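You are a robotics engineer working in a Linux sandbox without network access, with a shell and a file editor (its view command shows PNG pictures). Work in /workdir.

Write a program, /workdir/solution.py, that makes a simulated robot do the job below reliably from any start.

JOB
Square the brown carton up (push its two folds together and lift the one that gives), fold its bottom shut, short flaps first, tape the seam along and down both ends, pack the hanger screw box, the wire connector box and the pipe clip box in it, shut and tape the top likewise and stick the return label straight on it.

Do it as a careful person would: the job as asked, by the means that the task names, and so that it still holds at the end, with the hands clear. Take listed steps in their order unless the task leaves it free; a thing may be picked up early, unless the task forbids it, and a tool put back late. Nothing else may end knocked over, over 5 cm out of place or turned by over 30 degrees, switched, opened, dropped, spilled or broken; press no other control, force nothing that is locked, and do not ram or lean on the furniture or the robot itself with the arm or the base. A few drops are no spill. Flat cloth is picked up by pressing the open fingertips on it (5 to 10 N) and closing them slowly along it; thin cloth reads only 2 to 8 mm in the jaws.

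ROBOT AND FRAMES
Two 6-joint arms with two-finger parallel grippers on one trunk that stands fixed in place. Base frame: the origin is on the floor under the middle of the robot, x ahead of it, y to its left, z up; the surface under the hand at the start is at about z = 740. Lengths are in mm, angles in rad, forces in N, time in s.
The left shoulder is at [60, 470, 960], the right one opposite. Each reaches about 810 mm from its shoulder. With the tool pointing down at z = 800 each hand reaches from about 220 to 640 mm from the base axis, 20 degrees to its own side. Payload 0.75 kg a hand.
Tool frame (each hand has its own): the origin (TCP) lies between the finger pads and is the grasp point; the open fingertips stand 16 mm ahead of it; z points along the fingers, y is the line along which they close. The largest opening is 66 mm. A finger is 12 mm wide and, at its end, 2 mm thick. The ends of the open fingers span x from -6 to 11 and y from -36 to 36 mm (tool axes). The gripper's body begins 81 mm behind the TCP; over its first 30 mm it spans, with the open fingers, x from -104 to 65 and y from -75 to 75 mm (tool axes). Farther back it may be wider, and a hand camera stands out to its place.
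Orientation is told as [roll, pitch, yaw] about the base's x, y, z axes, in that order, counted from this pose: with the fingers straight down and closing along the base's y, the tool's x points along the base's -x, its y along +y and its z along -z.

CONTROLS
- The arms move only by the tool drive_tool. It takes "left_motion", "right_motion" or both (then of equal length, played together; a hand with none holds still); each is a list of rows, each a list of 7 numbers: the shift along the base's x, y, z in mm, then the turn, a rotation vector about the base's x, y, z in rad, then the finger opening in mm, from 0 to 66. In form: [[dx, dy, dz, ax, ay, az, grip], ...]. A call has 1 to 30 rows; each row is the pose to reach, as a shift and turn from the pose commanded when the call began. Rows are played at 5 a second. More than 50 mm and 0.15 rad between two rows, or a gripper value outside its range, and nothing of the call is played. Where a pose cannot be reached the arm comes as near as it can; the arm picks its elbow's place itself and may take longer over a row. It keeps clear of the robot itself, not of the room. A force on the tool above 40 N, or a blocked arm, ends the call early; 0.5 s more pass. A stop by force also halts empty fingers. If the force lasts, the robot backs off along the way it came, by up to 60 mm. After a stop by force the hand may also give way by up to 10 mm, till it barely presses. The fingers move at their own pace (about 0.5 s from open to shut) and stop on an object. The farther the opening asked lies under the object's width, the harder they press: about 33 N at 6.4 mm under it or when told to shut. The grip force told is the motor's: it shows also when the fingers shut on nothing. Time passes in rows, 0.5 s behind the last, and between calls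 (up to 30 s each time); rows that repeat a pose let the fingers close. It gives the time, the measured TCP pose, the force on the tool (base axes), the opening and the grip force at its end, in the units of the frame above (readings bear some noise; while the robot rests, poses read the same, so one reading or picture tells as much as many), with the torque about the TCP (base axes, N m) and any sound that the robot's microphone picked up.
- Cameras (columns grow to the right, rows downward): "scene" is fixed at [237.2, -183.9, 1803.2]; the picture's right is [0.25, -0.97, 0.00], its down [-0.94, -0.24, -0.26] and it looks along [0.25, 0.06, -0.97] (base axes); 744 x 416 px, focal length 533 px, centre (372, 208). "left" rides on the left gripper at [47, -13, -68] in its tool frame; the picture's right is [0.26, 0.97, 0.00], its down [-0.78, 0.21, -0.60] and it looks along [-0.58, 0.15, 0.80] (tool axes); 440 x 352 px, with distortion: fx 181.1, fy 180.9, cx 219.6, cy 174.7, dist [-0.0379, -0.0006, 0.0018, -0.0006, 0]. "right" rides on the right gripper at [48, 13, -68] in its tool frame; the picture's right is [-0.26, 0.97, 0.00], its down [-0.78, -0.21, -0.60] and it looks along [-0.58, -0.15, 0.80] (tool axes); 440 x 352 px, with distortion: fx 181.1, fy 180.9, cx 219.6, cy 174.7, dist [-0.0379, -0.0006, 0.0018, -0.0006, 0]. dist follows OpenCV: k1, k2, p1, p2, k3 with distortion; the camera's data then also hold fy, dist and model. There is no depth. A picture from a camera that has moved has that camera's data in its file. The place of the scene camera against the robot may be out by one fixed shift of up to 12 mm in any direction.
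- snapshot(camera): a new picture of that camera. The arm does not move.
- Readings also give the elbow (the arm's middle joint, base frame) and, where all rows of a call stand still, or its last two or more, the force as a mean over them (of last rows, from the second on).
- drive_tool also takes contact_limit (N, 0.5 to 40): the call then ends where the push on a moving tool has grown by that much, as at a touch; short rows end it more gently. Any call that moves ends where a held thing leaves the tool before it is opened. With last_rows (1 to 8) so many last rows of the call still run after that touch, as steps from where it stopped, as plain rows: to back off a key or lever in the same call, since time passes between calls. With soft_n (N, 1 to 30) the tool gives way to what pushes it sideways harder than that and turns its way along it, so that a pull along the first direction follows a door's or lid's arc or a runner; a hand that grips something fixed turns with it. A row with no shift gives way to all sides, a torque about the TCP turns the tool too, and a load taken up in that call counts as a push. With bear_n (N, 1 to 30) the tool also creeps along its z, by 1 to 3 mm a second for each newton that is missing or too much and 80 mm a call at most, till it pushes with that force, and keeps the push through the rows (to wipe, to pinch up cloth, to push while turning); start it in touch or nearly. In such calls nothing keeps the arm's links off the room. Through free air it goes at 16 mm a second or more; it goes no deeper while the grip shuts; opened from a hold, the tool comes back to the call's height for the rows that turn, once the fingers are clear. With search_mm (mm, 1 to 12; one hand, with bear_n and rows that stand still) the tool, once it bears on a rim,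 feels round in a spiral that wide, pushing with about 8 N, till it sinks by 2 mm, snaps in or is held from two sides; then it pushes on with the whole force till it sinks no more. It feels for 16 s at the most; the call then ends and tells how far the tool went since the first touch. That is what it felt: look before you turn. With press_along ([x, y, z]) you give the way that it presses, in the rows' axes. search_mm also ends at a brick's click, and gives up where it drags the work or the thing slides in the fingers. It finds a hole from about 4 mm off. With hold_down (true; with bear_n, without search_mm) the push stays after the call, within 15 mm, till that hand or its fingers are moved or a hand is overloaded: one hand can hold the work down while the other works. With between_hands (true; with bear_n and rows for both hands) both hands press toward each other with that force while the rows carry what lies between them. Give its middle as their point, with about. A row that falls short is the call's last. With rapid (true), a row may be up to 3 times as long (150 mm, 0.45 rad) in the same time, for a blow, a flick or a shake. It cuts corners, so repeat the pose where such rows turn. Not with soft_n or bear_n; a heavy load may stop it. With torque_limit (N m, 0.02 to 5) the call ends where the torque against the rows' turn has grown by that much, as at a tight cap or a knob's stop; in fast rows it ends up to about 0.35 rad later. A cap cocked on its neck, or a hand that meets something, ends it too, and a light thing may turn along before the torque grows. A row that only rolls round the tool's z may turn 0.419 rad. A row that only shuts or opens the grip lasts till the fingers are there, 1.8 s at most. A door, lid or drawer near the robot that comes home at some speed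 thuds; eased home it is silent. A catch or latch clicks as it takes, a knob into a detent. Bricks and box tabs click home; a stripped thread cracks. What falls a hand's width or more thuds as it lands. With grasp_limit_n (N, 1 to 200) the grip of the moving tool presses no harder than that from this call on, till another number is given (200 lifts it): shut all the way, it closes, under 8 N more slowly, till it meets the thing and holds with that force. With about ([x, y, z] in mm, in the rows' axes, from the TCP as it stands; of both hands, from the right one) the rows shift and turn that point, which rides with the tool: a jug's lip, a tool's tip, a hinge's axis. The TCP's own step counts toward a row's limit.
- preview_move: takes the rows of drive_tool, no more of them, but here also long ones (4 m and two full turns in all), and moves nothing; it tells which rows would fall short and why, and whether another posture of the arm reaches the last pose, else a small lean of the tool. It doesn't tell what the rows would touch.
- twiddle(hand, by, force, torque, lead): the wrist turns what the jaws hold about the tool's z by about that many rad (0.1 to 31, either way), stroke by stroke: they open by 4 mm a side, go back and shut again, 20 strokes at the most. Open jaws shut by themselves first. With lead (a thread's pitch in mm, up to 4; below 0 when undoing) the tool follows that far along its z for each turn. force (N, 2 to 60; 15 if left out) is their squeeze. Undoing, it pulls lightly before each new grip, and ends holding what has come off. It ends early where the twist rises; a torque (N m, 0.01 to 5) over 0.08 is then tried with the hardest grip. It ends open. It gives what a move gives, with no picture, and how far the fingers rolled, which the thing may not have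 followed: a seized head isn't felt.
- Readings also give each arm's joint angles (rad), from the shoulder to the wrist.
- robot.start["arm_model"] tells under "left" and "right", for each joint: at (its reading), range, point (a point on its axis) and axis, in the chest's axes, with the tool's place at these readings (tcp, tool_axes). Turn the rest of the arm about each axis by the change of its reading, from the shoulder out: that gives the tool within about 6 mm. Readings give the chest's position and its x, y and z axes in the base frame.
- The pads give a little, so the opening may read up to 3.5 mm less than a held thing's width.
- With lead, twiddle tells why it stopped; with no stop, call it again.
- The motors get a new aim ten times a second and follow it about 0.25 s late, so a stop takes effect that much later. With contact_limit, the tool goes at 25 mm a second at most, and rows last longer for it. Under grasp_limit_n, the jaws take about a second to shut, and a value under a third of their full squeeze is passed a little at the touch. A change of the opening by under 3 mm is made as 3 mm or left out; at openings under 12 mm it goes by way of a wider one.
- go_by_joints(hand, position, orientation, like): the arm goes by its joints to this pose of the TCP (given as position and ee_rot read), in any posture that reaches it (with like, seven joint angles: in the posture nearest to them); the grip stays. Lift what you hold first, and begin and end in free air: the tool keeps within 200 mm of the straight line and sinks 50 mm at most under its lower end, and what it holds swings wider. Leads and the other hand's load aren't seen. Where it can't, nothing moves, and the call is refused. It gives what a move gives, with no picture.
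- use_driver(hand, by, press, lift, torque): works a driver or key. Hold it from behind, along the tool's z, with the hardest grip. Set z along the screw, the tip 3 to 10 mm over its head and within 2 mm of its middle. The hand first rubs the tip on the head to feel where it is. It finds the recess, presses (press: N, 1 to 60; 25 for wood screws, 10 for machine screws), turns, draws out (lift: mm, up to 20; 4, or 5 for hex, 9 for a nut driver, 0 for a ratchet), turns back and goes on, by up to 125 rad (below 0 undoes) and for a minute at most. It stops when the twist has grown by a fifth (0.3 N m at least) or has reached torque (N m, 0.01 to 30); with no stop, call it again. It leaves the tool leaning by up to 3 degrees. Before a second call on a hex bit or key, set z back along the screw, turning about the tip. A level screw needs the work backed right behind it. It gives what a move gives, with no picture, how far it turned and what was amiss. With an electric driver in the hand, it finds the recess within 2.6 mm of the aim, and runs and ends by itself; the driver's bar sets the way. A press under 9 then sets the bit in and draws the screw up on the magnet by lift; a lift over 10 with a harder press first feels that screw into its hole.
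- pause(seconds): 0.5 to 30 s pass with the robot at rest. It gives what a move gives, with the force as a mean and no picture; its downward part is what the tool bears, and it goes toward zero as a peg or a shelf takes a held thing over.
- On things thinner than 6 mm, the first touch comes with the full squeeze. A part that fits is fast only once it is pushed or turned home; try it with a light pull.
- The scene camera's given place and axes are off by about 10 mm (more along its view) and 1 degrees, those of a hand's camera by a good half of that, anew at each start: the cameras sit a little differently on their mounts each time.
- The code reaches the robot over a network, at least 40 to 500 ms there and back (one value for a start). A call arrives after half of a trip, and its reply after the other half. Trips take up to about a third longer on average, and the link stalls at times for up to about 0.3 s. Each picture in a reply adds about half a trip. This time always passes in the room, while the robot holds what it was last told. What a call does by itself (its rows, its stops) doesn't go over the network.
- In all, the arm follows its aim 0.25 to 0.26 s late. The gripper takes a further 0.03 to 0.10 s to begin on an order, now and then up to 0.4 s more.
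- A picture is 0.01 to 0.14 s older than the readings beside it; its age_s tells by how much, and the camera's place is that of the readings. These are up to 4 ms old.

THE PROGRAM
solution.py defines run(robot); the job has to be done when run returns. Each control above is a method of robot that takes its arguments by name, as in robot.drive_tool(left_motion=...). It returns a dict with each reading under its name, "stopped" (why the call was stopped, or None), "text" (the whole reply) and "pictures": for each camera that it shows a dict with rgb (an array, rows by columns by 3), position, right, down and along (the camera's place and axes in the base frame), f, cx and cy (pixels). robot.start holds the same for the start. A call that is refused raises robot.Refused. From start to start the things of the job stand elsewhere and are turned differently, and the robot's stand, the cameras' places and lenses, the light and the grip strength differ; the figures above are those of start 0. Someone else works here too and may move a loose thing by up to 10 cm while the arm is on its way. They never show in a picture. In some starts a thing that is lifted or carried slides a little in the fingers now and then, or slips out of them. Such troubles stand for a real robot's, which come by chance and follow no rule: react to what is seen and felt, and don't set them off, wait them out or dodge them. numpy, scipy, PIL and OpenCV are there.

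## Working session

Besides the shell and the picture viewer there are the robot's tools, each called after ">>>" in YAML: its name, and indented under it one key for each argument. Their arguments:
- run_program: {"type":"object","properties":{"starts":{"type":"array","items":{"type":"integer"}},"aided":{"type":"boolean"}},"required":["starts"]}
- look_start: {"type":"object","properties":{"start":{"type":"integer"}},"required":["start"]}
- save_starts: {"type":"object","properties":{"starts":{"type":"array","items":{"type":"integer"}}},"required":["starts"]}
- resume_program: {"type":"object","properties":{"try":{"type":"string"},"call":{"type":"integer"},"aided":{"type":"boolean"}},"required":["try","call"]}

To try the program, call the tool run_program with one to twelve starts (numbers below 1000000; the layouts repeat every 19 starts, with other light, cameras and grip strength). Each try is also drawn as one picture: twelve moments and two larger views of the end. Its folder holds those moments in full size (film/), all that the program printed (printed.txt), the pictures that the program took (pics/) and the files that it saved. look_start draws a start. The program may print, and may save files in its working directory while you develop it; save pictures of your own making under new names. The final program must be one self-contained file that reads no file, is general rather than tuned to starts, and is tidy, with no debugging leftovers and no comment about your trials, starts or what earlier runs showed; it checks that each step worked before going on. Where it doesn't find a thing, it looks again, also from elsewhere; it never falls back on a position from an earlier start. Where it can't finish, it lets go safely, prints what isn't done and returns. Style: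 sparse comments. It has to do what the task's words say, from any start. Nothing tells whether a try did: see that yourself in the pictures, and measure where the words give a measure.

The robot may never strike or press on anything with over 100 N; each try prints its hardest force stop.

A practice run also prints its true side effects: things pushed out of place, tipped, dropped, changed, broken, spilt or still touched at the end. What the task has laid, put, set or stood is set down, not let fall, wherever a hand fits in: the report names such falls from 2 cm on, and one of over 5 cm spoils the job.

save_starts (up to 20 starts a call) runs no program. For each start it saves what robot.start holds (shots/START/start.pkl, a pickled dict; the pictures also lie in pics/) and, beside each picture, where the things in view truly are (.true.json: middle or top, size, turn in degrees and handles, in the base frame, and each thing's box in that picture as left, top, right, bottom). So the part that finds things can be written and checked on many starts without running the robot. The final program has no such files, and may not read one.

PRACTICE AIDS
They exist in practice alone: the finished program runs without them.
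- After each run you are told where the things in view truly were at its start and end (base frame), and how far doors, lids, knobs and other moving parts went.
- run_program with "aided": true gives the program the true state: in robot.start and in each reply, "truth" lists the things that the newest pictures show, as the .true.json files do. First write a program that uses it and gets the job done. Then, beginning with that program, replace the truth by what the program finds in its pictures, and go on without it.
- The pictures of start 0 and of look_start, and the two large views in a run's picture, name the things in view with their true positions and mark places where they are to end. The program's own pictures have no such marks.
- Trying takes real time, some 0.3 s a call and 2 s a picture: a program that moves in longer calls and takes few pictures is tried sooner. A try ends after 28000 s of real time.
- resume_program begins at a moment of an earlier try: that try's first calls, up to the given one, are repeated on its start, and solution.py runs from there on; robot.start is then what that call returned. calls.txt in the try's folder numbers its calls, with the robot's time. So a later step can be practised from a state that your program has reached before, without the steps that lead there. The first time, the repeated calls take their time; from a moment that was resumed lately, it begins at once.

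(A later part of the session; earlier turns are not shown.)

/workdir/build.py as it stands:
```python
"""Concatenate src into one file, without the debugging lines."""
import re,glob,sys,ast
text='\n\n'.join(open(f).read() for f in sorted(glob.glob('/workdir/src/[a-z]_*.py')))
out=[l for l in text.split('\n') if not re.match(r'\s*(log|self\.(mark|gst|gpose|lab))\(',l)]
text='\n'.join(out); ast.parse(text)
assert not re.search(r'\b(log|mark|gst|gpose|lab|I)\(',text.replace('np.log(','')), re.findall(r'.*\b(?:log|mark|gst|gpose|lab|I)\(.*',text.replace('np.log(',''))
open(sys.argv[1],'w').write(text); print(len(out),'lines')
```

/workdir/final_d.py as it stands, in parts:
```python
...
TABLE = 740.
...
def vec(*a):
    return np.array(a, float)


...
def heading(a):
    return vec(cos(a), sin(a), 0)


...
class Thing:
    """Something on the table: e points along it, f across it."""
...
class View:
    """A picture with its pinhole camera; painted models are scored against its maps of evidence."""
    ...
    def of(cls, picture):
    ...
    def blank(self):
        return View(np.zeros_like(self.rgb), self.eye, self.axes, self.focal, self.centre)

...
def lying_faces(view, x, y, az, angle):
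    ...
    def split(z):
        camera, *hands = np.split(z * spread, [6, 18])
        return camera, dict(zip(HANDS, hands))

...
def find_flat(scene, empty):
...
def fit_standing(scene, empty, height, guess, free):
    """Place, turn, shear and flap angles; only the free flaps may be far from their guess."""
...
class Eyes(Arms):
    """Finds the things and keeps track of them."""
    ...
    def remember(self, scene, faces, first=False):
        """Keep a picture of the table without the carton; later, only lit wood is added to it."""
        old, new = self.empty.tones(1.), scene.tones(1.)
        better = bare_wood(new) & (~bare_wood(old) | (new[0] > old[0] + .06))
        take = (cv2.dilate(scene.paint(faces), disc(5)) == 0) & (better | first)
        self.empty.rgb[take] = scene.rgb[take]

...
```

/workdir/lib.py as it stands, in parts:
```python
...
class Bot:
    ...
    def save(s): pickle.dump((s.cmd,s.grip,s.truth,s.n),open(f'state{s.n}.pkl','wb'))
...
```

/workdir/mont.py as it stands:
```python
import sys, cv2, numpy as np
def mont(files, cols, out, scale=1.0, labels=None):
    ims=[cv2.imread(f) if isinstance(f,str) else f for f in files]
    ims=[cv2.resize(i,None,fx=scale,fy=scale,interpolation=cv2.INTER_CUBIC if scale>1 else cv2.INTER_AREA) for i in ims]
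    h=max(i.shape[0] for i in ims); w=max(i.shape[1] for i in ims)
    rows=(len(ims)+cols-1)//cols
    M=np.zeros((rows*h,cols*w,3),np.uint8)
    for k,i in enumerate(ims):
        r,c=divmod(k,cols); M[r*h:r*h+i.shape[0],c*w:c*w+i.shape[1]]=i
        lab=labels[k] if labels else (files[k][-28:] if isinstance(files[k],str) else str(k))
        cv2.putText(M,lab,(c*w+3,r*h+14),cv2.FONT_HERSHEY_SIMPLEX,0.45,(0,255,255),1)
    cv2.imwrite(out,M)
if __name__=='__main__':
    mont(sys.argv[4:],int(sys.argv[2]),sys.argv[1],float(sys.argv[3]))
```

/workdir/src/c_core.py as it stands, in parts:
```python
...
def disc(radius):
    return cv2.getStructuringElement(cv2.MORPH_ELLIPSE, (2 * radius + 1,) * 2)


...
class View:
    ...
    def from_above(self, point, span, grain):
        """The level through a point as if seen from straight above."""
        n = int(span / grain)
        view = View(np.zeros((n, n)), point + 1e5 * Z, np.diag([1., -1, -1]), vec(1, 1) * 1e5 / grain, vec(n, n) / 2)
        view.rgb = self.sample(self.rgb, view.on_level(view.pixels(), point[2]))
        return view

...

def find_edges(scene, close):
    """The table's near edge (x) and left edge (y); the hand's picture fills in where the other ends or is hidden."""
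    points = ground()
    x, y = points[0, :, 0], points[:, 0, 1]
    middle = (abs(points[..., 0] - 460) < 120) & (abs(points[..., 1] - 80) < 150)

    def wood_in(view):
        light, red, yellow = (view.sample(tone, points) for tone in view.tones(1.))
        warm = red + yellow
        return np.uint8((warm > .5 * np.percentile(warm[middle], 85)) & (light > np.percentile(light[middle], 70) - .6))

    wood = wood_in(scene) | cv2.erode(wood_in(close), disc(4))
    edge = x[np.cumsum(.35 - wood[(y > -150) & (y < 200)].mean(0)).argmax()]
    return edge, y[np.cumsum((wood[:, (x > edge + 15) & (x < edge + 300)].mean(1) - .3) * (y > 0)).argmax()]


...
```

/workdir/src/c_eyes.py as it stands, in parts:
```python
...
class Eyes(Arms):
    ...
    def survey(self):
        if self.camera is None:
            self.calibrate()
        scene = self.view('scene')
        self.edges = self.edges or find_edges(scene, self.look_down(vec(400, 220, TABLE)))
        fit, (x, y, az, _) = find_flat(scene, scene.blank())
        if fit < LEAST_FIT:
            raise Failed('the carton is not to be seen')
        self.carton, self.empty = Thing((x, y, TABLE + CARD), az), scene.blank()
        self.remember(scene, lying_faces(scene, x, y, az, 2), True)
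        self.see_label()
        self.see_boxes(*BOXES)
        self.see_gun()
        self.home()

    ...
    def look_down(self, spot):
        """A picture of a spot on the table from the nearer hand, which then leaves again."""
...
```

View /workdir/v/a.png

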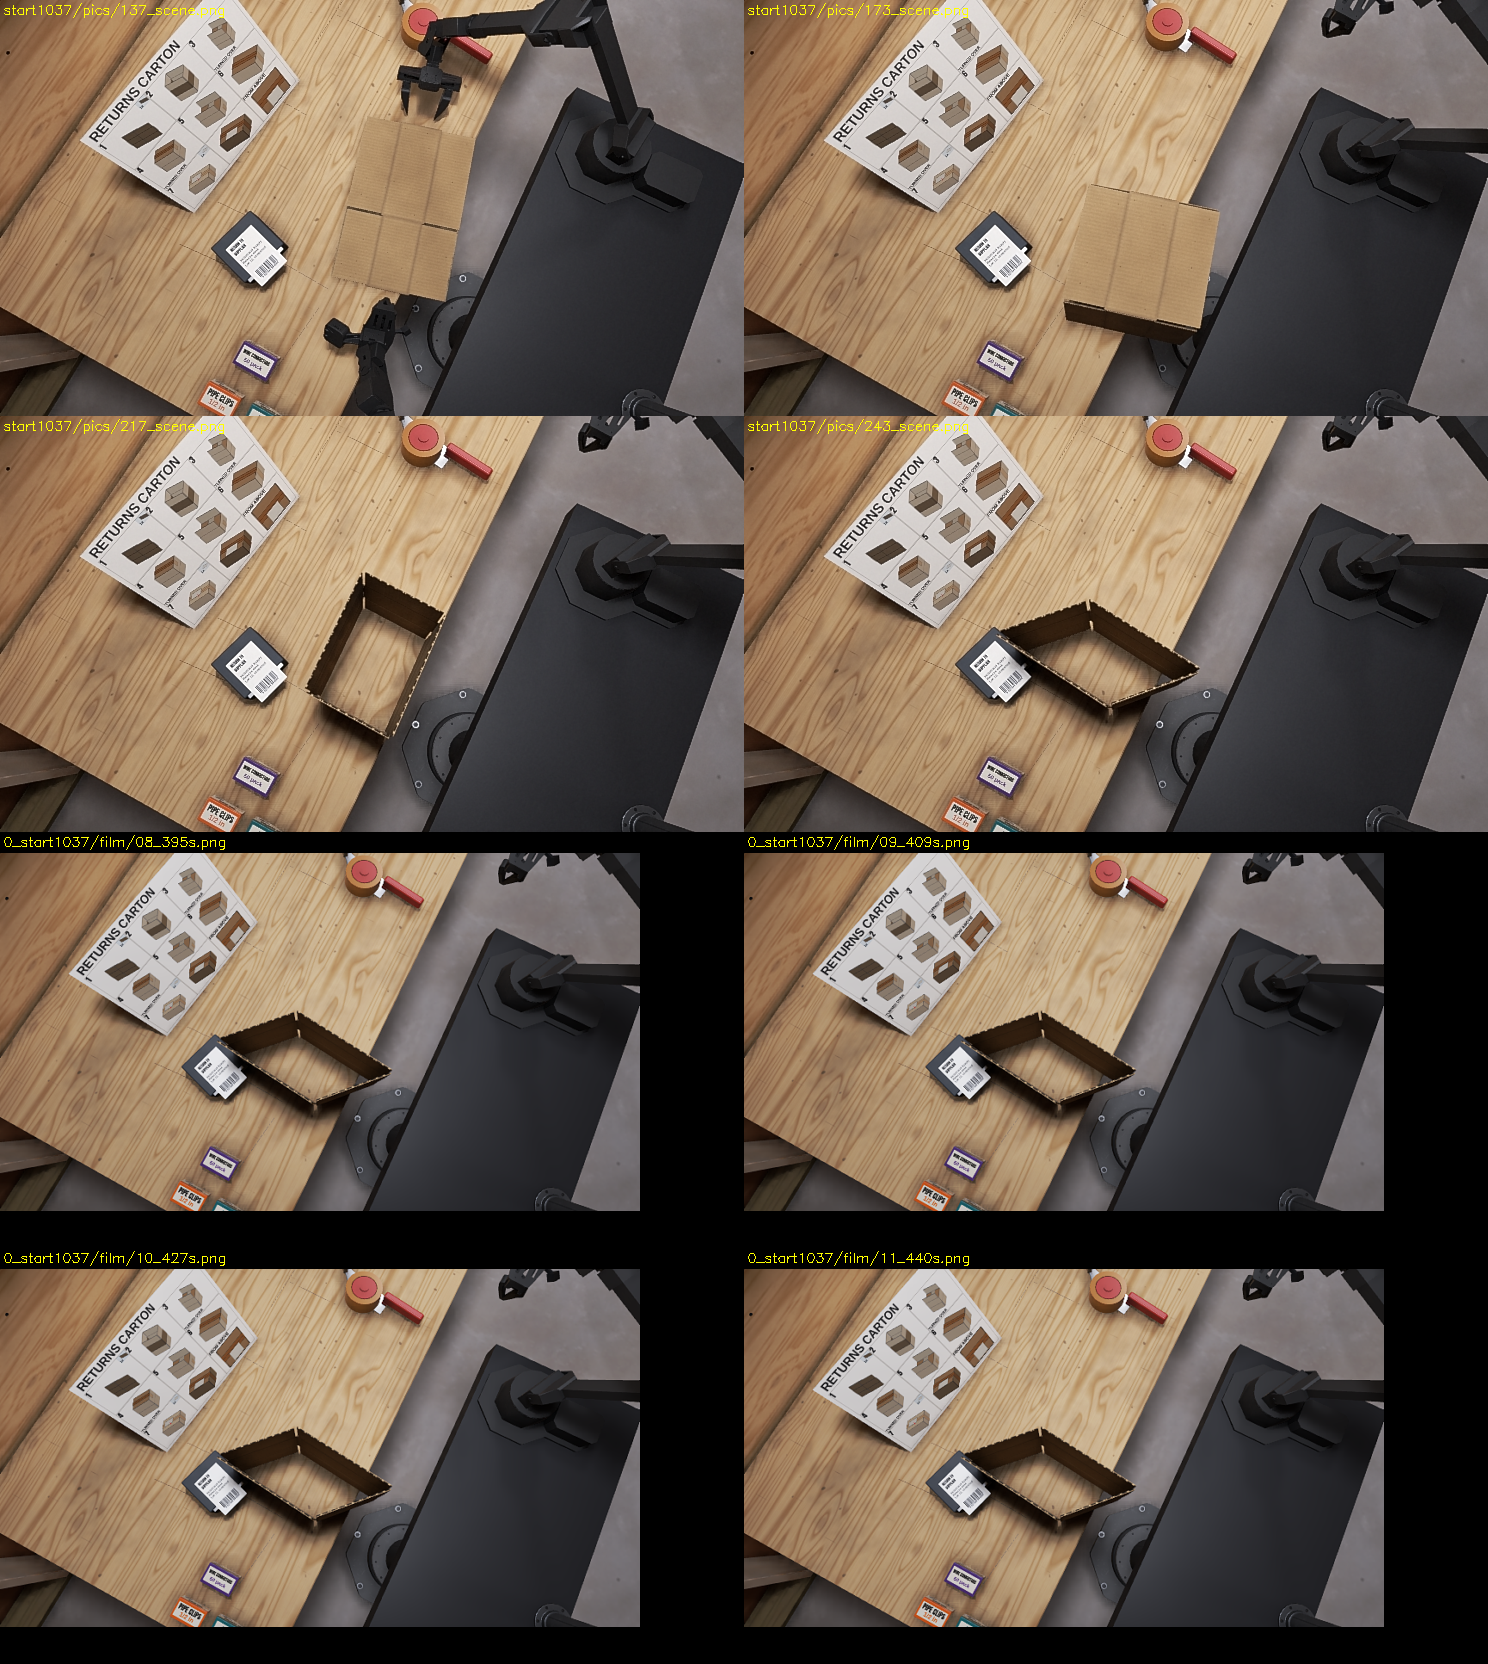

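```bash
cd /workdir && sed -n 659,686p src/d_steps.py; grep -n "def fit_standing" -A34 src/c_core.py; grep -n "def standing_faces" -A22 src/c_core.py; sed -n 130,145p src/a_base.py; grep -n "    def travel" -A40 src/a_base.py; grep -n "    def home" -A14 src/a_base.py
```

```text
    def seal(self):
        """Shut the upper flaps and tape them, or do what is missing of that."""
        if self.gun_lost and self.fetchings < 4:
            self.fetchings += 1
            self.fetch_gun()
        if self.carton.c[2] == ON_BOTTOM and self.flaps['front'] < 40:
            self.flaps['right'] = min(self.flaps['right'], 55)
        self.line_up(*(() if self.flaps_taped else FLAPS[2:] if min(self.flaps[h] for h in HANDS) > 82 else HANDS))
        bare = HANDS
        if min(self.flaps.values()) < 76 and not self.flaps_taped:
            self.shut()
        else:
            bare = self.bare_halves()
            if 'right' in bare:
                self.hold_carton('left')
        if bare:
            self.mark('tape')
            self.tape(bare)
            self.mark('check')
            self.tapings += 1
            if self.bare_halves():
                if self.tapings < 4:
                    raise Failed('some of the seam is bare')
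                print('Some of the seam may still be bare.')
        self.tapings, self.flaps_taped = 0, False

    # ---- packing

408:def fit_standing(scene, empty, height, guess, free):
409-    """Place, turn, shear and flap angles; only the free flaps may be far from their guess."""
410-    view = carton_view(scene, empty, vec(guess[0], guess[1], height), 560)
411-    gap = bool({'front', 'back'} & set(free) and min(guess[4:6]) > 60)
412-    free = [4 + FLAPS.index(flap) for flap in free]
413-    # A long flap that is half open looks much like a shut one, so it has to show clearly.
414-    likely, doubt = (90, 2) if gap else (guess[free], 1)
415-    stiff = np.array([0, 0, 0, 40 if height == ON_BOTTOM else 2.5] + [1.5 * (i not in free) for i in range(4, 8)])
416-
417-    def score(x):
418-        return (view.score(standing_faces(view, height, *x, gap=gap)) - stiff @ (x - guess) ** 2 - doubt * surprise(x[free], likely, 15)
419-                - surprise(x[:3], guess[:3], (25, 25, 8)))
420-
421-    def flaps(x):
422-        for i in free[::-1]:
423-            x = max((np.r_[x[:i], angle, x[i + 1:]] for angle in range(-42, 115, 6)), key=score)
424-        return x
425-
426-    places = [guess + np.r_[shift, np.zeros(5)] for shift in itertools.product(*[range(-100, 101, 25)] * 2, (-20, -10, 0, 10, 20))]
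427-    fits = []
428-    for seed in [guess, flaps(guess)] + sorted(places, key=score)[-2:]:
429-        x = maximise(score, seed, (12, 12, 4, 1, 2, 2, 2, 2), 7, 24)[1]
430-        fits.append(maximise(score, flaps(x), (3, 3, 1.5, 1, 4, 4, 4, 4), 7, 24))
431-    return maximise(score, flaps(max(fits, key=lambda fit: fit[0])[1]), (2, 2, 1, 1, 3, 3, 3, 3), 8, 28)
432-
433-
434-def search(view, faces, centre, span, angles, fits, flat=False):
435-    """The place and turn (x, y, az) at which a model best fits, with its mean evidence; it is swept over a level first."""
436-    plan = paint_view(view.from_above(centre, span, 1.5 if flat else 3.))
437-    points, seeds = plan.on_level(plan.pixels(), centre[2]), []
438-    allowed, middle = fits(points), np.rint(plan.centre).astype(int)
439-    for az in angles:
440-        canvas = plan.paint(faces(plan, *centre[:2], az))
441-        x, y, w, h = cv2.boundingRect(canvas)
442-        fit = sum(cv2.filter2D(plan.maps[code], -1, np.float32(canvas[y:y + h, x:x + w] == code), anchor=tuple(middle - (x, y)),
180:def standing_faces(view, height, x, y, az, shear, *angles, gap=False):
181-    """Walls, the gap between folded short flaps, then flaps (left, right, front, back); shear turns the short walls."""
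182-    k = Thing((x, y, height), az)
183-    e, f = (LENGTH / 2 + 2) * k.e, (WIDTH / 2 + 2) * heading(az - 90 + shear)
184-    walls, flaps = [], []
185-    for (middle, half, hinge), angle in zip(((e, f, 47), (-e, f, 47), (-f, e, 51), (f, e, 51)), angles):
186-        out = vec(half[1], -half[0], 0) / math.sqrt(half @ half)
187-        out *= 1 if out @ middle > 0 else -1
188-        origin = k.c + middle - half + hinge * Z
189-        walls.append(panel(view, origin, 2 * half, (TABLE - origin[2]) * Z))
190-        flaps.append(panel(view, origin + .02 * half, 1.96 * half, (FLAP + 1) * (cos(angle) * Z - sin(angle) * out)))
191-    floor = [(panel(view, level(k.c - e - f, TABLE + 8), 2 * e, 2 * f)[0], CARDBOARD, False)] * int(height == ON_BOTTOM)
192-    hole = [(panel(view, k.c + 47 * Z - e / 3 - f, e / 1.5, 2 * f)[0], HOLE, False)] * gap
193-    order = np.argsort([min(angle, 90) + 8 * (i < 2) for i, angle in enumerate(angles)])[::-1]
194-    return floor + walls + hole + [flaps[i] for i in order]
195-
196-
197-def bare_wood(tones):
198-    light, warm = tones[0], tones[1] + tones[2]
199-    return (warm > .6 * np.percentile(warm, 75)) & (light > np.percentile(light, 85) - .35)
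200-
201-
202-def carton_view(view, empty, point, span=520):
    return a[0] + t * (b[0] - a[0]), rotation(t * rotvec(b[1] @ a[1].T)) @ a[1]


def row_count(a, b, step, swing):
    return max(1, int(np.ceil(max(norm(b[0] - a[0]) / step, norm(rotvec(b[1] @ a[1].T)) / swing))))


# ---------------------------------------------------------------- moving

HOME = {'left': (vec(290, 470, 1090), DOWN), 'right': (vec(260, -570, 1090), DOWN)}
ASIDE = {h: (vec(40, SIDE[h] * 780, 990), aim(SIDE[h] * 90, 0)) for h in HANDS}


class Arms:
    """Keeps track of the commanded poses and turns poses into rows; the joints' offsets are allowed for."""

235:    def travel(self, ways):
236-        """Through free air, evenly in the joints, so that no joint runs into its stop, but never sagging below the straight way."""
237-        paths = {}
238-        for h, way in ways.items():
239-            paths[h], a = [], joints(h, *self.cmd[h])
240-            wrist = vec(*self.read[h + '_joint angles'][4:]) * (-SIDE[h], 1, -SIDE[h])
241-            a[3:] = wrist + min((wrap(q - wrist, 2 * np.pi) for q in (a[3:], a[3:] * (1, -1, 1) + (np.pi, 0, np.pi))), key=norm)
242-            for goal in way if isinstance(way, list) else [way]:
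243-                b = joints(h, *within_reach(h, *goal))
244-                fine = [tool_pose(h, a + t * (b - a)) for t in np.linspace(0, 1, 13)]
245-                n = max(row_count(u, v, 44 / 12, .135 / 12) for u, v in zip(fine, fine[1:]))
246-                for t in np.arange(1, n + 1) / n:
247-                    p, R = tool_pose(h, a + t * (b - a))
248-                    paths[h].append(within_reach(h, level(p, max(p[2], (1 - t) * fine[0][0][2] + t * fine[-1][0][2])), R, 600))
249-                a = b
250-        if not self.go(paths, step=49, swing=.148):
251-            raise Failed('an arm was stopped on its way')
252-
253-    def home(self, *hands):
254-        self.travel({h: HOME[h] for h in hands or HANDS})
255-        for h in self.unsure & set(hands or HANDS):
256-            self.call('go_by_joints', hand=h, position=list(HOME[h][0]), orientation=[0, 0, 0])
257-            self.cmd[h] = self.as_true(h, HOME[h])
258-            self.unsure.remove(h)
259-
260-    def settle(self, goals, tolerance=2.5, tries=2):
261-        """Take out the lag of the soft joints."""
262-        for _ in range(tries):
263-            off = {h: goal[0] - self.pose(h)[0] for h, goal in goals.items()}
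264-            if max(map(norm, off.values())) < tolerance:
265-                break
266-            self.go({h: within_reach(h, self.cmd[h][0] + off[h] * min(1, 30 / (norm(off[h]) + .1)),
267-                                     goals[h][1] @ self.pose(h)[1].T @ self.cmd[h][1], 603) for h in goals})
268-
269-    def land(self, hand, p, R):
270-        """Come down to a pose from above, allowing for the lag that shows on the way."""
271-        self.go({hand: within_reach(hand, p + 36 * Z, R)}, step=22)
272-        for _ in range(2):
273-            off = p - self.pose(hand)[0]
274-            if norm(off) > 4:
275-                self.shift(hand, off, step=12)
253:    def home(self, *hands):
254-        self.travel({h: HOME[h] for h in hands or HANDS})
255-        for h in self.unsure & set(hands or HANDS):
256-            self.call('go_by_joints', hand=h, position=list(HOME[h][0]), orientation=[0, 0, 0])
257-            self.cmd[h] = self.as_true(h, HOME[h])
258-            self.unsure.remove(h)
259-
260-    def settle(self, goals, tolerance=2.5, tries=2):
261-        """Take out the lag of the soft joints."""
262-        for _ in range(tries):
263-            off = {h: goal[0] - self.pose(h)[0] for h, goal in goals.items()}
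264-            if max(map(norm, off.values())) < tolerance:
265-                break
266-            self.go({h: within_reach(h, self.cmd[h][0] + off[h] * min(1, 30 / (norm(off[h]) + .1)),
267-                                     goals[h][1] @ self.pose(h)[1].T @ self.cmd[h][1], 603) for h in goals})
```

```bash
cd /workdir && cat > /tmp/sk.py <<'E'
import sys,glob,json,re,numpy as np
from PIL import Image
from multiprocessing import Pool
import final_d as F
def load(p):
    d=json.load(open(p[:-4]+'.json')); d['rgb']=np.array(Image.open(p).convert('RGB'))
    return F.View.of(d)
def job(a):
    s,p=a
    try:
        v=load(p)
        fit,x=F.fit_standing(v,v.blank(),F.ON_FLAPS,F.vec(330,0,0,0,0,0,0,0),())
        return s,p[-13:],round(fit),np.round(x[:4],1).tolist()
    except Exception as e: return s,p,repr(e)
jobs=[]
for d in sorted(glob.glob('runs/160_start*')+glob.glob('runs/154_start*')):
    ps=sorted(glob.glob(d+'/pics/*_scene.png'),key=lambda p:int(p.split('/')[-1].split('_')[0]))
    n=[int(p.split('/')[-1].split('_')[0]) for p in ps]
    # the picture pair (n, n+1) after standing up, then the last picture before a long gap
    i=[j for j in range(1,len(n)-1) if n[j]==n[j-1]+1 and n[j]>60 and n[j]-n[j-2]<12]
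    if not i: continue
    j=i[0]
    while j<len(n)-1 and n[j+1]-n[j]<18: j+=1
    jobs.append((d[5:],ps[j]))
jobs+=[('1037','runs/160_start1037/pics/%d_scene.png'%k) for k in (190,197,208,210)]
with Pool(6) as P:
    for r in P.map(job,jobs): print(r)
E
time timeout 100 env PYTHONPATH=.:$PYTHONPATH python3 /tmp/sk.py; sed -n 346,386p src/d_steps.py; grep -n "    def track" -A22 src/a_base.py; sed -n 54,72p src/d_steps.py
```

```text
('154_start1024', '178_scene.png', 4163, [344.5, -20.1, 0.2, -0.8])
('154_start1025', '197_scene.png', 2647, [396.1, -10.3, -0.1, -1.5])
('154_start1026', '180_scene.png', 2254, [352.4, -73.8, -0.4, 0.1])
('154_start1027', '203_scene.png', 2152, [359.9, -84.4, -1.3, -0.8])
('154_start1028', '194_scene.png', 2324, [333.2, -18.3, -1.4, -1.6])
('154_start1029', '213_scene.png', 2180, [361.3, -79.1, -2.6, -3.0])
('154_start1030', '230_scene.png', 1796, [326.2, -30.5, -0.9, 0.2])
('154_start1031', '082_scene.png', 215, [214.2, -2.5, 0.5, -0.9])
('154_start1032', '138_scene.png', -259, [82.5, -210.6, 0.9, 0.5])
('154_start1033', '255_scene.png', 3195, [326.3, -28.1, -3.6, 1.4])
('154_start1035', '174_scene.png', 5002, [342.0, -9.5, 0.3, -0.2])
('160_start1036', '265_scene.png', 2274, [339.5, -99.8, 0.5, -0.8])
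('160_start1037', '217_scene.png', 2352, [397.4, -49.4, -0.2, 1.7])
('160_start1038', '213_scene.png', 3353, [336.5, -23.2, -0.7, 0.8])
('160_start1039', '175_scene.png', 2334, [364.9, -25.7, 0.1, 1.7])
('160_start1040', '227_scene.png', 2094, [327.8, -150.4, 7.2, 0.3])
('160_start1041', '183_scene.png', 2140, [348.3, -88.7, -0.7, 1.1])
('160_start1043', '188_scene.png', 4275, [342.0, -15.2, -0.5, 0.7])
('160_start1044', '204_scene.png', 2553, [382.1, -91.8, -0.4, -0.6])
('160_start1045', '287_scene.png', 2542, [373.7, -68.0, 0.3, -1.3])
('1037', '190_scene.png', 2364, [392.0, -25.3, -1.8, -0.1])
('1037', '197_scene.png', 2387, [389.5, -41.4, -1.4, -1.0])
('1037', '208_scene.png', 2442, [397.6, -41.1, -1.9, -0.3])
('1037', '210_scene.png', 2381, [395.8, -47.7, -1.2, 0.9])
    def overbend(self, R):
        """Lean the walls far past upright, as the creases spring back: the right fingertips push on until they slide onto the top."""
        k, lag = self.carton, level(self.cmd['left'][0] - self.pose('left')[0], 0)
        self.wall_angle = 90
        self.go({'left': tip_at(self.tip('left') + lag + 52 * Z, R)}, step=10)
        for gap, height in (222, 166), (194, 159), (160, 159):
            ahead = (self.tip('left') - self.tip('right')) @ k.e - gap
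            self.shift('right', np.clip(ahead, 0, 45) * k.e + (TABLE + height - self.tip('right')[2]) * Z, step=7)
            log('    ', k.local(self.tip('right')), k.local(self.tip('left')))
        self.press('right', 8, tries=1, hold_down=True)
        self.withdraw(left=100 * k.e + 110 * Z)
        self.sync('right')
        last = 180 - np.degrees(np.arcsin(np.clip((self.tip('right')[2] - TABLE - 8) / WIDTH, .7, 1)))
        for a, force in ((last + 134) / 2, 13), (134, 10), (118, 3), (102, 1):
            way = (WIDTH + 5) * ((sin(a) - sin(last)) * Z - (cos(a) - cos(last)) * k.e)
            self.shift('right', way * (1 if a > last else (.5, .5, 1)), step=10, bear_n=force, press_along=[0, 0, -1])
            log('    ', last, a, k.local(self.tip('right')))
            if a == 134:
                self.press('right', 12, tries=1)
                self.wait(1)
            last = a
        self.withdraw(right=100 * Z - 25 * k.e)

    def square(self):
        force = 11
        for attempt in range(8):
            k = self.see_lying()
            if self.wall_angle > 74:
                return
            move = attempt < 5 and self.better_place(k, 80 * (1 + attempt) if self.wall_angle < 20 else 2000)
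            if move:
                self.drag_flat(k, *move)
            else:
                low, high = self.stops(k)
                self.lift_fold(k, self.wall_angle, low, force)
                self.overbend(high[1])
                force = min(force + 4, 20)
        raise Failed('the carton would not square up')

    # ---- carrying

290:    def track(self, ways, lead=None, most=.18, **options):
291-        """Follow poses one call each, leading with the waist by as much as it lags."""
292-        lead = lead or dict.fromkeys(ways, 0.)
293-        for poses in zip(*ways.values()):
294-            goals = dict(zip(ways, poses))
295-            swung = {h: within_reach(h, SHOULDER[h] + rotation(Z * lead[h]) @ (p - SHOULDER[h]),
296-                                     rotation(Z * lead[h]) @ R, 602) for h, (p, R) in goals.items()}
297-            if not self.go(swung, **options):
298-                break
299-            for h, (p, R) in goals.items():
300-                arm = level(p - SHOULDER[h], 0)
301-                lead[h] = np.clip(lead[h] + .9 * (p - self.pose(h)[0]) @ np.cross(Z, arm) / (arm @ arm), -most, most)
302-        return lead
    def release(self):
        """Take the hands off the work, and set down what they carry."""
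        self.sync(*HANDS)
        self.load = {h: thing for h, thing in self.load.items() if self.holds(h)}
        empty = [h for h in HANDS if h not in self.load]
        for h in empty:
            if self.jaws[h] + 1.5 < self.opening(h):
                self.grip(h, min(66, self.opening(h) + 25))
        for h in self.load:
            self.lift(h, max(130, ON_BOTTOM + 230 - self.pose(h)[0][2]))
        if empty:
            self.withdraw(**{h: max(0, 1010 - self.tip(h)[2]) * Z - 25 * level(self.pose(h)[1][:, 2], 0) for h in empty})
        for h, thing in list(self.load.items()):
            if thing in BOXES:
                self.put_box(h, thing, self.free_spot(thing, lambda box: self.parking(box) + norm(box.c - SHOULDER[h]) * (h == 'right')))
            else:
                self.put_gun_back()
            self.home(h)

real	0m12.823s
user	0m24.143s
sys	0m0.285s
```

```bash
cd /workdir && cat cfg.py | head -30; cat > /tmp/e1.py <<'E'
from ed import sub
sub('src/c_core.py','def find_edges(scene, close):','def find_edges(scene, *close):',
 "the hand's picture fills in where the other ends or is hidden.","the hands' pictures fill in where the first ends or is hidden.",
 "    wood = wood_in(scene) | cv2.erode(wood_in(close), disc(4))\n",
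 "    wood = np.max([wood_in(scene)] + [cv2.erode(wood_in(view), disc(4)) for view in close], 0)\n")
sub('src/c_eyes.py',"        self.edges = self.edges or find_edges(scene, self.look_down(vec(400, 220, TABLE)))\n",
"""        spots = [(400, 220)] + [(300, 90), (300, -130)] * bool(self.hiders)
        self.edges = self.edges or find_edges(scene, *(self.look_down(vec(*spot, TABLE)) for spot in spots))
""")
E
PYTHONPATH=.:$PYTHONPATH python3 /tmp/e1.py; cat > /tmp/ed.py <<'E'
import glob,json,numpy as np
from PIL import Image
import final_e as F
def load(p):
    d=json.load(open(p[:-4]+'.json')); d['rgb']=np.array(Image.open(p).convert('RGB'))
    return F.View.of(d)
P='runs/160_start1042/pics/'
hs=[p for p in sorted(glob.glob(P+'0[3-9]*.png')) if 'scene' not in p]
for p in hs[:12]: print(p[-14:], np.round(load(p).eye), F.find_edges(load(P+'030_scene.png'), load(P+'034_left.png'), load(p)))
E
python3 build.py final_e.py && PYTHONPATH=.:$PYTHONPATH python3 /tmp/ed.py
```

```text
exec(open('/workdir/aided.py').read())
def main(s):
    s.watch=1
    s.survey()
    log('camera',s.camera*[1,1,1,57,57,57])
    for n,b in s.boxes.items():
        if n in s.truth: log(n,I(b.c),'err',I((b.c-vec(*s.truth[n]['centre']))[:2]))
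    log('label err',I(s.label.c-vec(*s.truth['return label']['centre'])))
    s.see_lying()
2432 lines
s/034_left.png [ 314.  209. 1114.] (np.float64(308.0), np.float64(338.0))
s/046_left.png [ 378.   28. 1089.] (np.float64(308.0), np.float64(354.0))
s/050_left.png [ 327.   64. 1109.] (np.float64(308.0), np.float64(344.0))
/054_right.png [ 250. -127. 1111.] (np.float64(262.0), np.float64(338.0))
s/058_left.png [ 244.   80. 1114.] (np.float64(246.0), np.float64(338.0))
s/062_left.png [ 250.  298. 1121.] (np.float64(252.0), np.float64(338.0))
/066_right.png [ 352. -126. 1097.] (np.float64(308.0), np.float64(338.0))
s/070_left.png [ 351.  297. 1103.] (np.float64(308.0), np.float64(342.0))
/073_right.png [ 272. -623. 1102.] (np.float64(308.0), np.float64(338.0))
s/077_left.png [411. 118. 923.] (np.float64(294.0), np.float64(338.0))
```

```bash
cd /workdir && cat > /tmp/ov.py <<'E'
import glob,json,numpy as np,cv2
from PIL import Image
import final_e as F
def load(p):
    d=json.load(open(p[:-4]+'.json')); d['rgb']=np.array(Image.open(p).convert('RGB'))
    return F.View.of(d)
out=[]
for n in 190,197,208,210,217,243:
    v=load('runs/160_start1037/pics/%d_scene.png'%n)
    t=v.from_above(F.vec(390,-45,F.TABLE+272),400,.8)
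    im=np.uint8(np.clip(t.rgb,0,255)).copy()
    for g in range(0,im.shape[0],50):
        cv2.line(im,(g,0),(g,im.shape[0]),(0,255,255),1); cv2.line(im,(0,g),(im.shape[1],g),(0,255,255),1)
    cv2.putText(im,str(n),(5,20),0,.7,(255,255,0),2)
    out.append(im)
Image.fromarray(np.vstack([np.hstack(out[:3]),np.hstack(out[3:])])).save('v/a.png')
print(F.ON_FLAPS,F.TABLE,F.FLAP)
E
PYTHONPATH=.:$PYTHONPATH python3 /tmp/ov.py; sed -n 1,12p runs/160_start1037/calls.txt | cut -c1-200; grep -n "def surprise" -A6 src/c_core.py; grep -n "def carton_view" -A22 src/c_core.py
```

```text
875.0 740.0 85.0
1 3.2 s drive_tool
2 3.3 s snapshot
3 3.5 s snapshot
4 3.7 s snapshot
5 7.0 s drive_tool
6 7.1 s snapshot
7 7.2 s snapshot
8 9.5 s drive_tool
9 9.6 s snapshot
10 9.8 s snapshot
11 12.5 s drive_tool
12 12.6 s snapshot
388:def surprise(x, expected, spread):
389-    """A bounded price for straying from what is expected, so that clear evidence still wins."""
390-    return 220 * np.sum(1 - 1 / (1 + ((x - expected) / spread) ** 2))
391-
392-
393-def fit_lying(scene, empty, guess, wide):
394-    view = carton_view(scene, empty, vec(guess[0], guess[1] - 60, TABLE + 60), 720)
202:def carton_view(view, empty, point, span=520):
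203-    """Evidence for card: steep faces are dark, level ones smooth, and all hide the wood's grain; the grey robot says nothing."""
204-    view = view.facing(point, span, 2.)
205-    tones, old = view.tones(), empty.facing(point, span, 2.).tones()
206-    known = cv2.erode(np.float32(old[0] > 2.5), disc(4))
207-    light, warm, wood = tones[0], tones[1] + tones[2], bare_wood(tones)
208-    light, warm = light - np.median(light[wood]), warm / np.median(warm[wood])
209-    brown = ramp(warm, .3, .7) / 2 + .5
210-    ripple, grain = (np.clip(t - blur(t, 2), -.05, .05) for t in (tones[0], old[0]))
211-    rough = cv2.erode(cv2.blur(abs(ripple), (7, 7)), disc(5)) / np.median(abs(ripple[wood]))
212-    change = blur(np.linalg.norm(tones - old, axis=0), 1)
213-    same = known * np.maximum(np.clip(blur(ripple * grain, 2.5) / (blur(grain * grain, 2.5) + 6e-5), 0, 1),
214-                              ramp(change, .06, .025) / 2 + .5)
215-    lit = np.minimum(ramp(light, -1., -.5), .3 * ramp(rough, 1., .4) + .2 * known)
216-    dark = np.minimum(.5 * ramp(light, -.2, -.55), ramp(warm, .7, 1.2) + .3)
217-    regions = [brown * evidence * (1 - same) - same for evidence in (lit, dark, np.maximum(np.maximum(lit, dark), 0) * .7 - .03)]
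218-    regions.append(np.clip(-2.5 * regions[0], -1, .3))
219-    contrast = steps(tones)
220-    contrast = np.where(known > 0, np.minimum(contrast, steps(tones - old)), contrast)
221-    view.weigh(regions, 7 * edge_maps(contrast, .035) * cv2.dilate(brown, disc(1)) * (.5 + known / 2))
222-    return view
223-
224-
```

View /workdir/v/a.png

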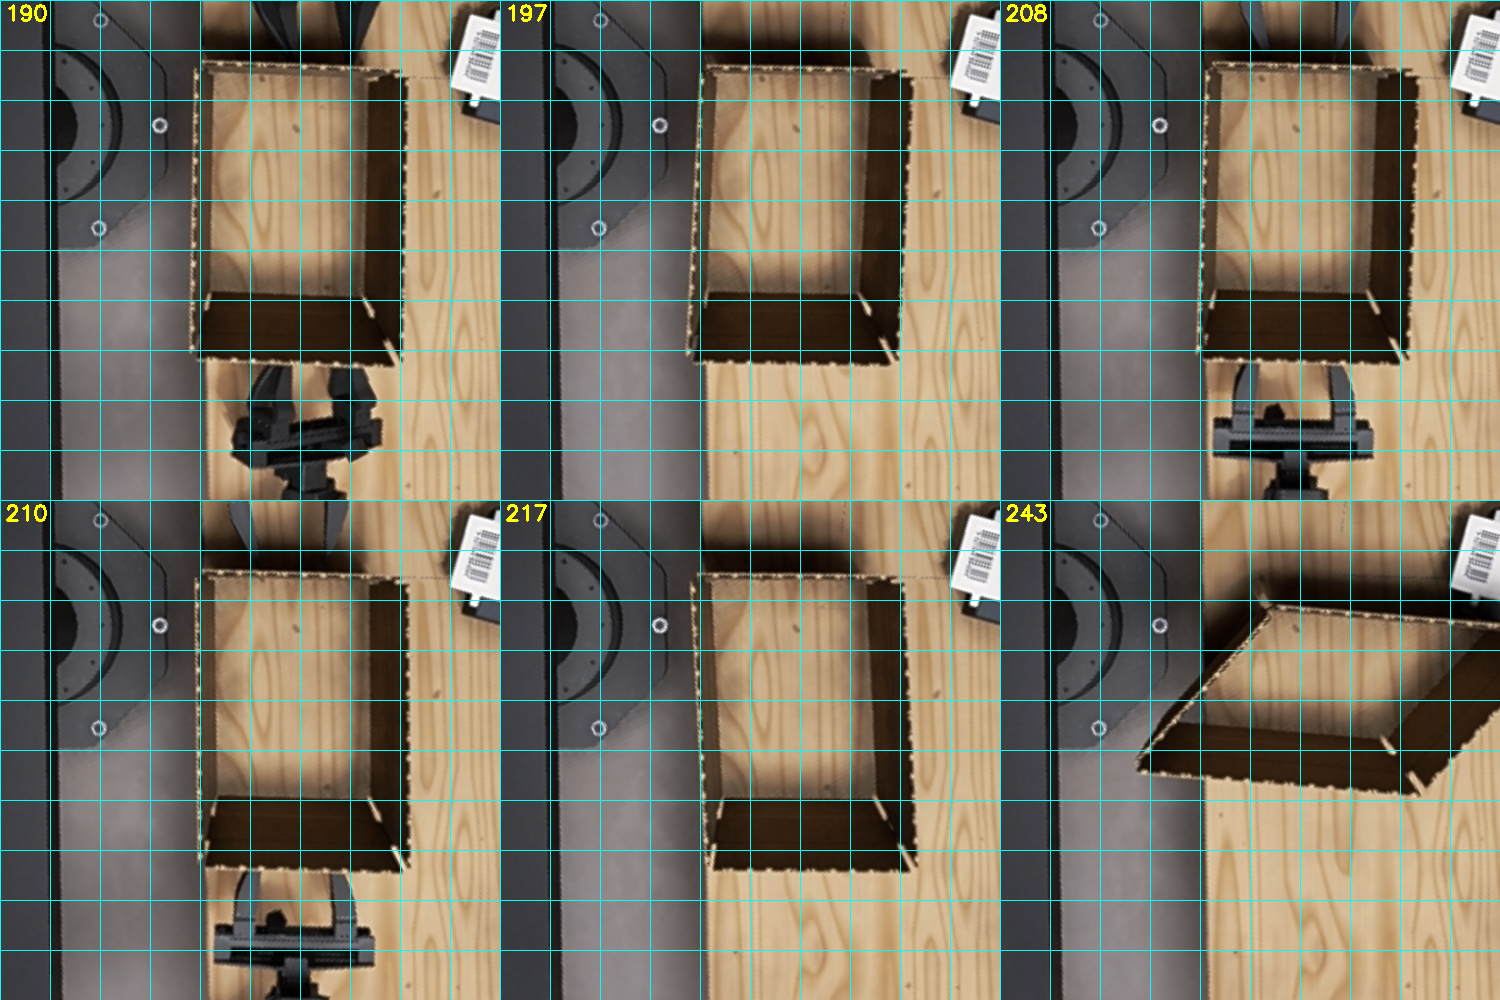

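```bash
cd /workdir && cat > /tmp/ov.py <<'E'
import glob,json,numpy as np,cv2
from PIL import Image
import final_e as F
from multiprocessing import Pool
def load(p):
    d=json.load(open(p[:-4]+'.json')); d['rgb']=np.array(Image.open(p).convert('RGB'))
    return F.View.of(d)
P='runs/160_start1037/pics/'
s0=load(P+'024_scene.png')
x,y,az,_=F.find_flat(s0,s0.blank())[1]
class E: pass
me=E(); me.empty=s0.blank()
F.Eyes.remember(me,s0,F.lying_faces(s0,x,y,az,2),True)
def job(a):
    n,sh=a
    v=load(P+'%d_scene.png'%n)
    fit,x=F.fit_standing(v,me.empty,F.ON_FLAPS,F.vec(390,-45,0,sh,0,0,0,0),())
    t=v.from_above(F.vec(390,-45,F.TABLE+272),400,.8)
    im=np.uint8(np.clip(t.rgb,0,255)).copy()
    k=F.Thing((x[0],x[1],F.TABLE+272),x[2])
    e,f=(F.LENGTH/2+2)*k.e,(F.WIDTH/2+2)*F.heading(x[2]-90+x[3])
    q=np.array([k.c+e+f,k.c+e-f,k.c-e-f,k.c-e+f])
    px=np.c_[250+(q[:,0]-390)/.8,250-(q[:,1]+45)/.8]
    cv2.polylines(im,[np.int32(px)],True,(0,255,0),1)
    cv2.putText(im,'%d %s'%(n,np.round(x[2:],1)),(5,20),0,.55,(255,255,0),2)
    print(n,sh,round(fit),np.round(x,1))
    return im
with Pool(6) as Q: out=Q.map(job,[(197,0),(208,0),(210,0),(217,0),(217,-4),(217,4)])
Image.fromarray(np.vstack([np.hstack(out[:3]),np.hstack(out[3:])])).save('v/a.png')
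E
PYTHONPATH=.:$PYTHONPATH python3 /tmp/ov.py; grep -n "^def heading" -A3 src/*.py; grep -n "def from_above" -A10 src/*.py
```

```text
210 0 1283 [396.1 -48.9   0.9  -1.    1.6   8.4  -4.6  -2.6]
197 0 1206 [390.1 -44.   -0.7  -1.7  -0.9   8.7  -4.   -2.3]
217 -4 1057 [399.5 -38.4   8.8  -5.3   1.1   8.6  -2.5  -7.3]
217 4 1382 [ 3.988e+02 -4.870e+01 -1.000e+00  4.300e+00 -2.000e-01  9.100e+00
 -2.600e+00 -3.000e+00]
208 0 1609 [ 3.978e+02 -4.120e+01 -1.800e+00 -8.000e-01  3.000e-01  8.100e+00
 -1.600e+00 -2.000e+00]
217 0 1248 [398.2 -37.    1.4   2.1   1.1   8.4  -2.  -11.1]
src/a_base.py:50:def heading(a):
src/a_base.py-51-    return vec(cos(a), sin(a), 0)
src/a_base.py-52-
src/a_base.py-53-
src/c_core.py:106:    def from_above(self, point, span, grain):
src/c_core.py-107-        """The level through a point as if seen from straight above."""
src/c_core.py-108-        n = int(span / grain)
src/c_core.py-109-        view = View(np.zeros((n, n)), point + 1e5 * Z, np.diag([1., -1, -1]), vec(1, 1) * 1e5 / grain, vec(n, n) / 2)
src/c_core.py-110-        view.rgb = self.sample(self.rgb, view.on_level(view.pixels(), point[2]))
src/c_core.py-111-        return view
src/c_core.py-112-
src/c_core.py-113-    def sample(self, image, points):
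src/c_core.py-114-        return cv2.remap(image, self.project(points).astype(np.float32), None, cv2.INTER_LINEAR)
src/c_core.py-115-
src/c_core.py-116-    def pixels(self):
```

```bash
cd /workdir && sed -i 's/F.vec(390,-45,0,sh/F.vec(390,-45,90,sh/' /tmp/ov.py && PYTHONPATH=.:$PYTHONPATH python3 /tmp/ov.py; sed -i 's/F.vec(330,0,0,0/F.vec(350,-50,90,0/' /tmp/sk.py; timeout 100 env PYTHONPATH=.:$PYTHONPATH python3 /tmp/sk.py
```

```text
208 0 4448 [437.2 -14.   88.4   0.8   1.2   0.9   0.9   3.3]
210 0 4446 [430.1 -20.3  90.3  -1.8   0.8   1.3   1.7   0.9]
217 -4 4503 [ 4.323e+02 -1.950e+01  9.350e+01 -6.100e+00  3.300e+00 -2.000e-01
  5.000e-01  1.200e+00]
197 0 4600 [424.5 -15.7  87.5   0.7   1.    0.6   3.8  -1.4]
217 4 4296 [ 4.323e+02 -1.860e+01  9.240e+01 -8.000e-01  3.400e+00 -7.000e-01
  1.300e+00  4.000e-01]
('154_start1024', '178_scene.png', 7810, [372.2, -54.5, 88.7, 0.2])
('154_start1025', '197_scene.png', 5286, [424.4, -45.3, 89.0, 1.0])
('154_start1026', '180_scene.png', 4737, [386.1, -40.3, 90.3, -1.5])
('154_start1027', '203_scene.png', 4653, [395.6, -53.2, 88.8, 0.4])
('154_start1028', '194_scene.png', 4956, [367.0, -53.2, 88.2, -1.0])
('154_start1029', '213_scene.png', 4365, [400.1, -47.9, 86.2, 1.8])
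('154_start1030', '230_scene.png', 3899, [356.8, -59.1, 89.8, -1.1])
('154_start1031', '082_scene.png', 492, [249.3, -53.2, 89.1, 0.2])
('154_start1032', '138_scene.png', -169, [114.8, -188.0, 91.0, -1.5])
('154_start1033', '255_scene.png', 5519, [357.4, -59.3, 86.8, 0.3])
('154_start1035', '174_scene.png', 7645, [378.3, -39.5, 90.7, -1.6])
('160_start1036', '265_scene.png', 4273, [374.5, -66.6, 90.2, -0.1])
('160_start1037', '217_scene.png', 3870, [431.9, -17.2, 92.3, -2.4])
('160_start1038', '213_scene.png', 6383, [370.3, -57.9, 91.1, -3.0])
('160_start1039', '175_scene.png', 4967, [401.0, -60.7, 92.4, -1.9])
('160_start1040', '227_scene.png', 5506, [368.7, -172.0, 97.5, -1.2])
('160_start1041', '183_scene.png', 5470, [383.6, -62.5, 90.7, -2.3])
('160_start1043', '188_scene.png', 6595, [378.4, -47.6, 91.1, -2.7])
('160_start1044', '204_scene.png', 5325, [418.9, -72.9, 89.3, -1.8])
('160_start1045', '287_scene.png', 4853, [408.2, -33.1, 89.7, 0.3])
('1037', '190_scene.png', 3927, [427.9, -10.2, 88.9, -0.6])
('1037', '197_scene.png', 4061, [428.4, -7.3, 87.4, 1.9])
('1037', '208_scene.png', 4097, [434.6, -4.8, 88.1, -0.9])
('1037', '210_scene.png', 3979, [430.4, -11.7, 89.9, -1.4])
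```

```bash
cd /workdir && f(){ ls runs/$1/pics/*_scene.png | awk -F/ -v n=$2 '{split($NF,a,"_"); if (a[1]+0>n) print a[1]+0, $0}' | sort -n | head -$3 | cut -d' ' -f2; }; L="$(f 160_start1038 213 2) $(f 160_start1043 188 2) $(f 160_start1036 265 2) $(f 160_start1041 183 2) $(f 160_start1039 175 1) $(f 160_start1044 204 1) $(f 154_start1035 174 1) $(f 154_start1029 213 1)"; echo $L; python3 mont.py v/a.png 3 .7 $L; for s in 1036 1038 1043; do cat runs/160_start$s/printed.txt; done
```

```text
runs/160_start1038/pics/238_scene.png runs/160_start1038/pics/259_scene.png runs/160_start1043/pics/210_scene.png runs/160_start1043/pics/215_scene.png runs/160_start1036/pics/288_scene.png runs/160_start1036/pics/293_scene.png runs/160_start1041/pics/210_scene.png runs/160_start1041/pics/232_scene.png runs/160_start1039/pics/202_scene.png runs/160_start1044/pics/231_scene.png runs/154_start1035/pics/201_scene.png runs/154_start1029/pics/239_scene.png
Trouble: a short flap stands up.
The carton is packed, taped and labelled.
Trouble: a short flap stands up.
Trouble: the label was moved.
The carton is packed, taped and labelled.
Trouble: a short flap stands up.
The carton is packed, taped and labelled.
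```

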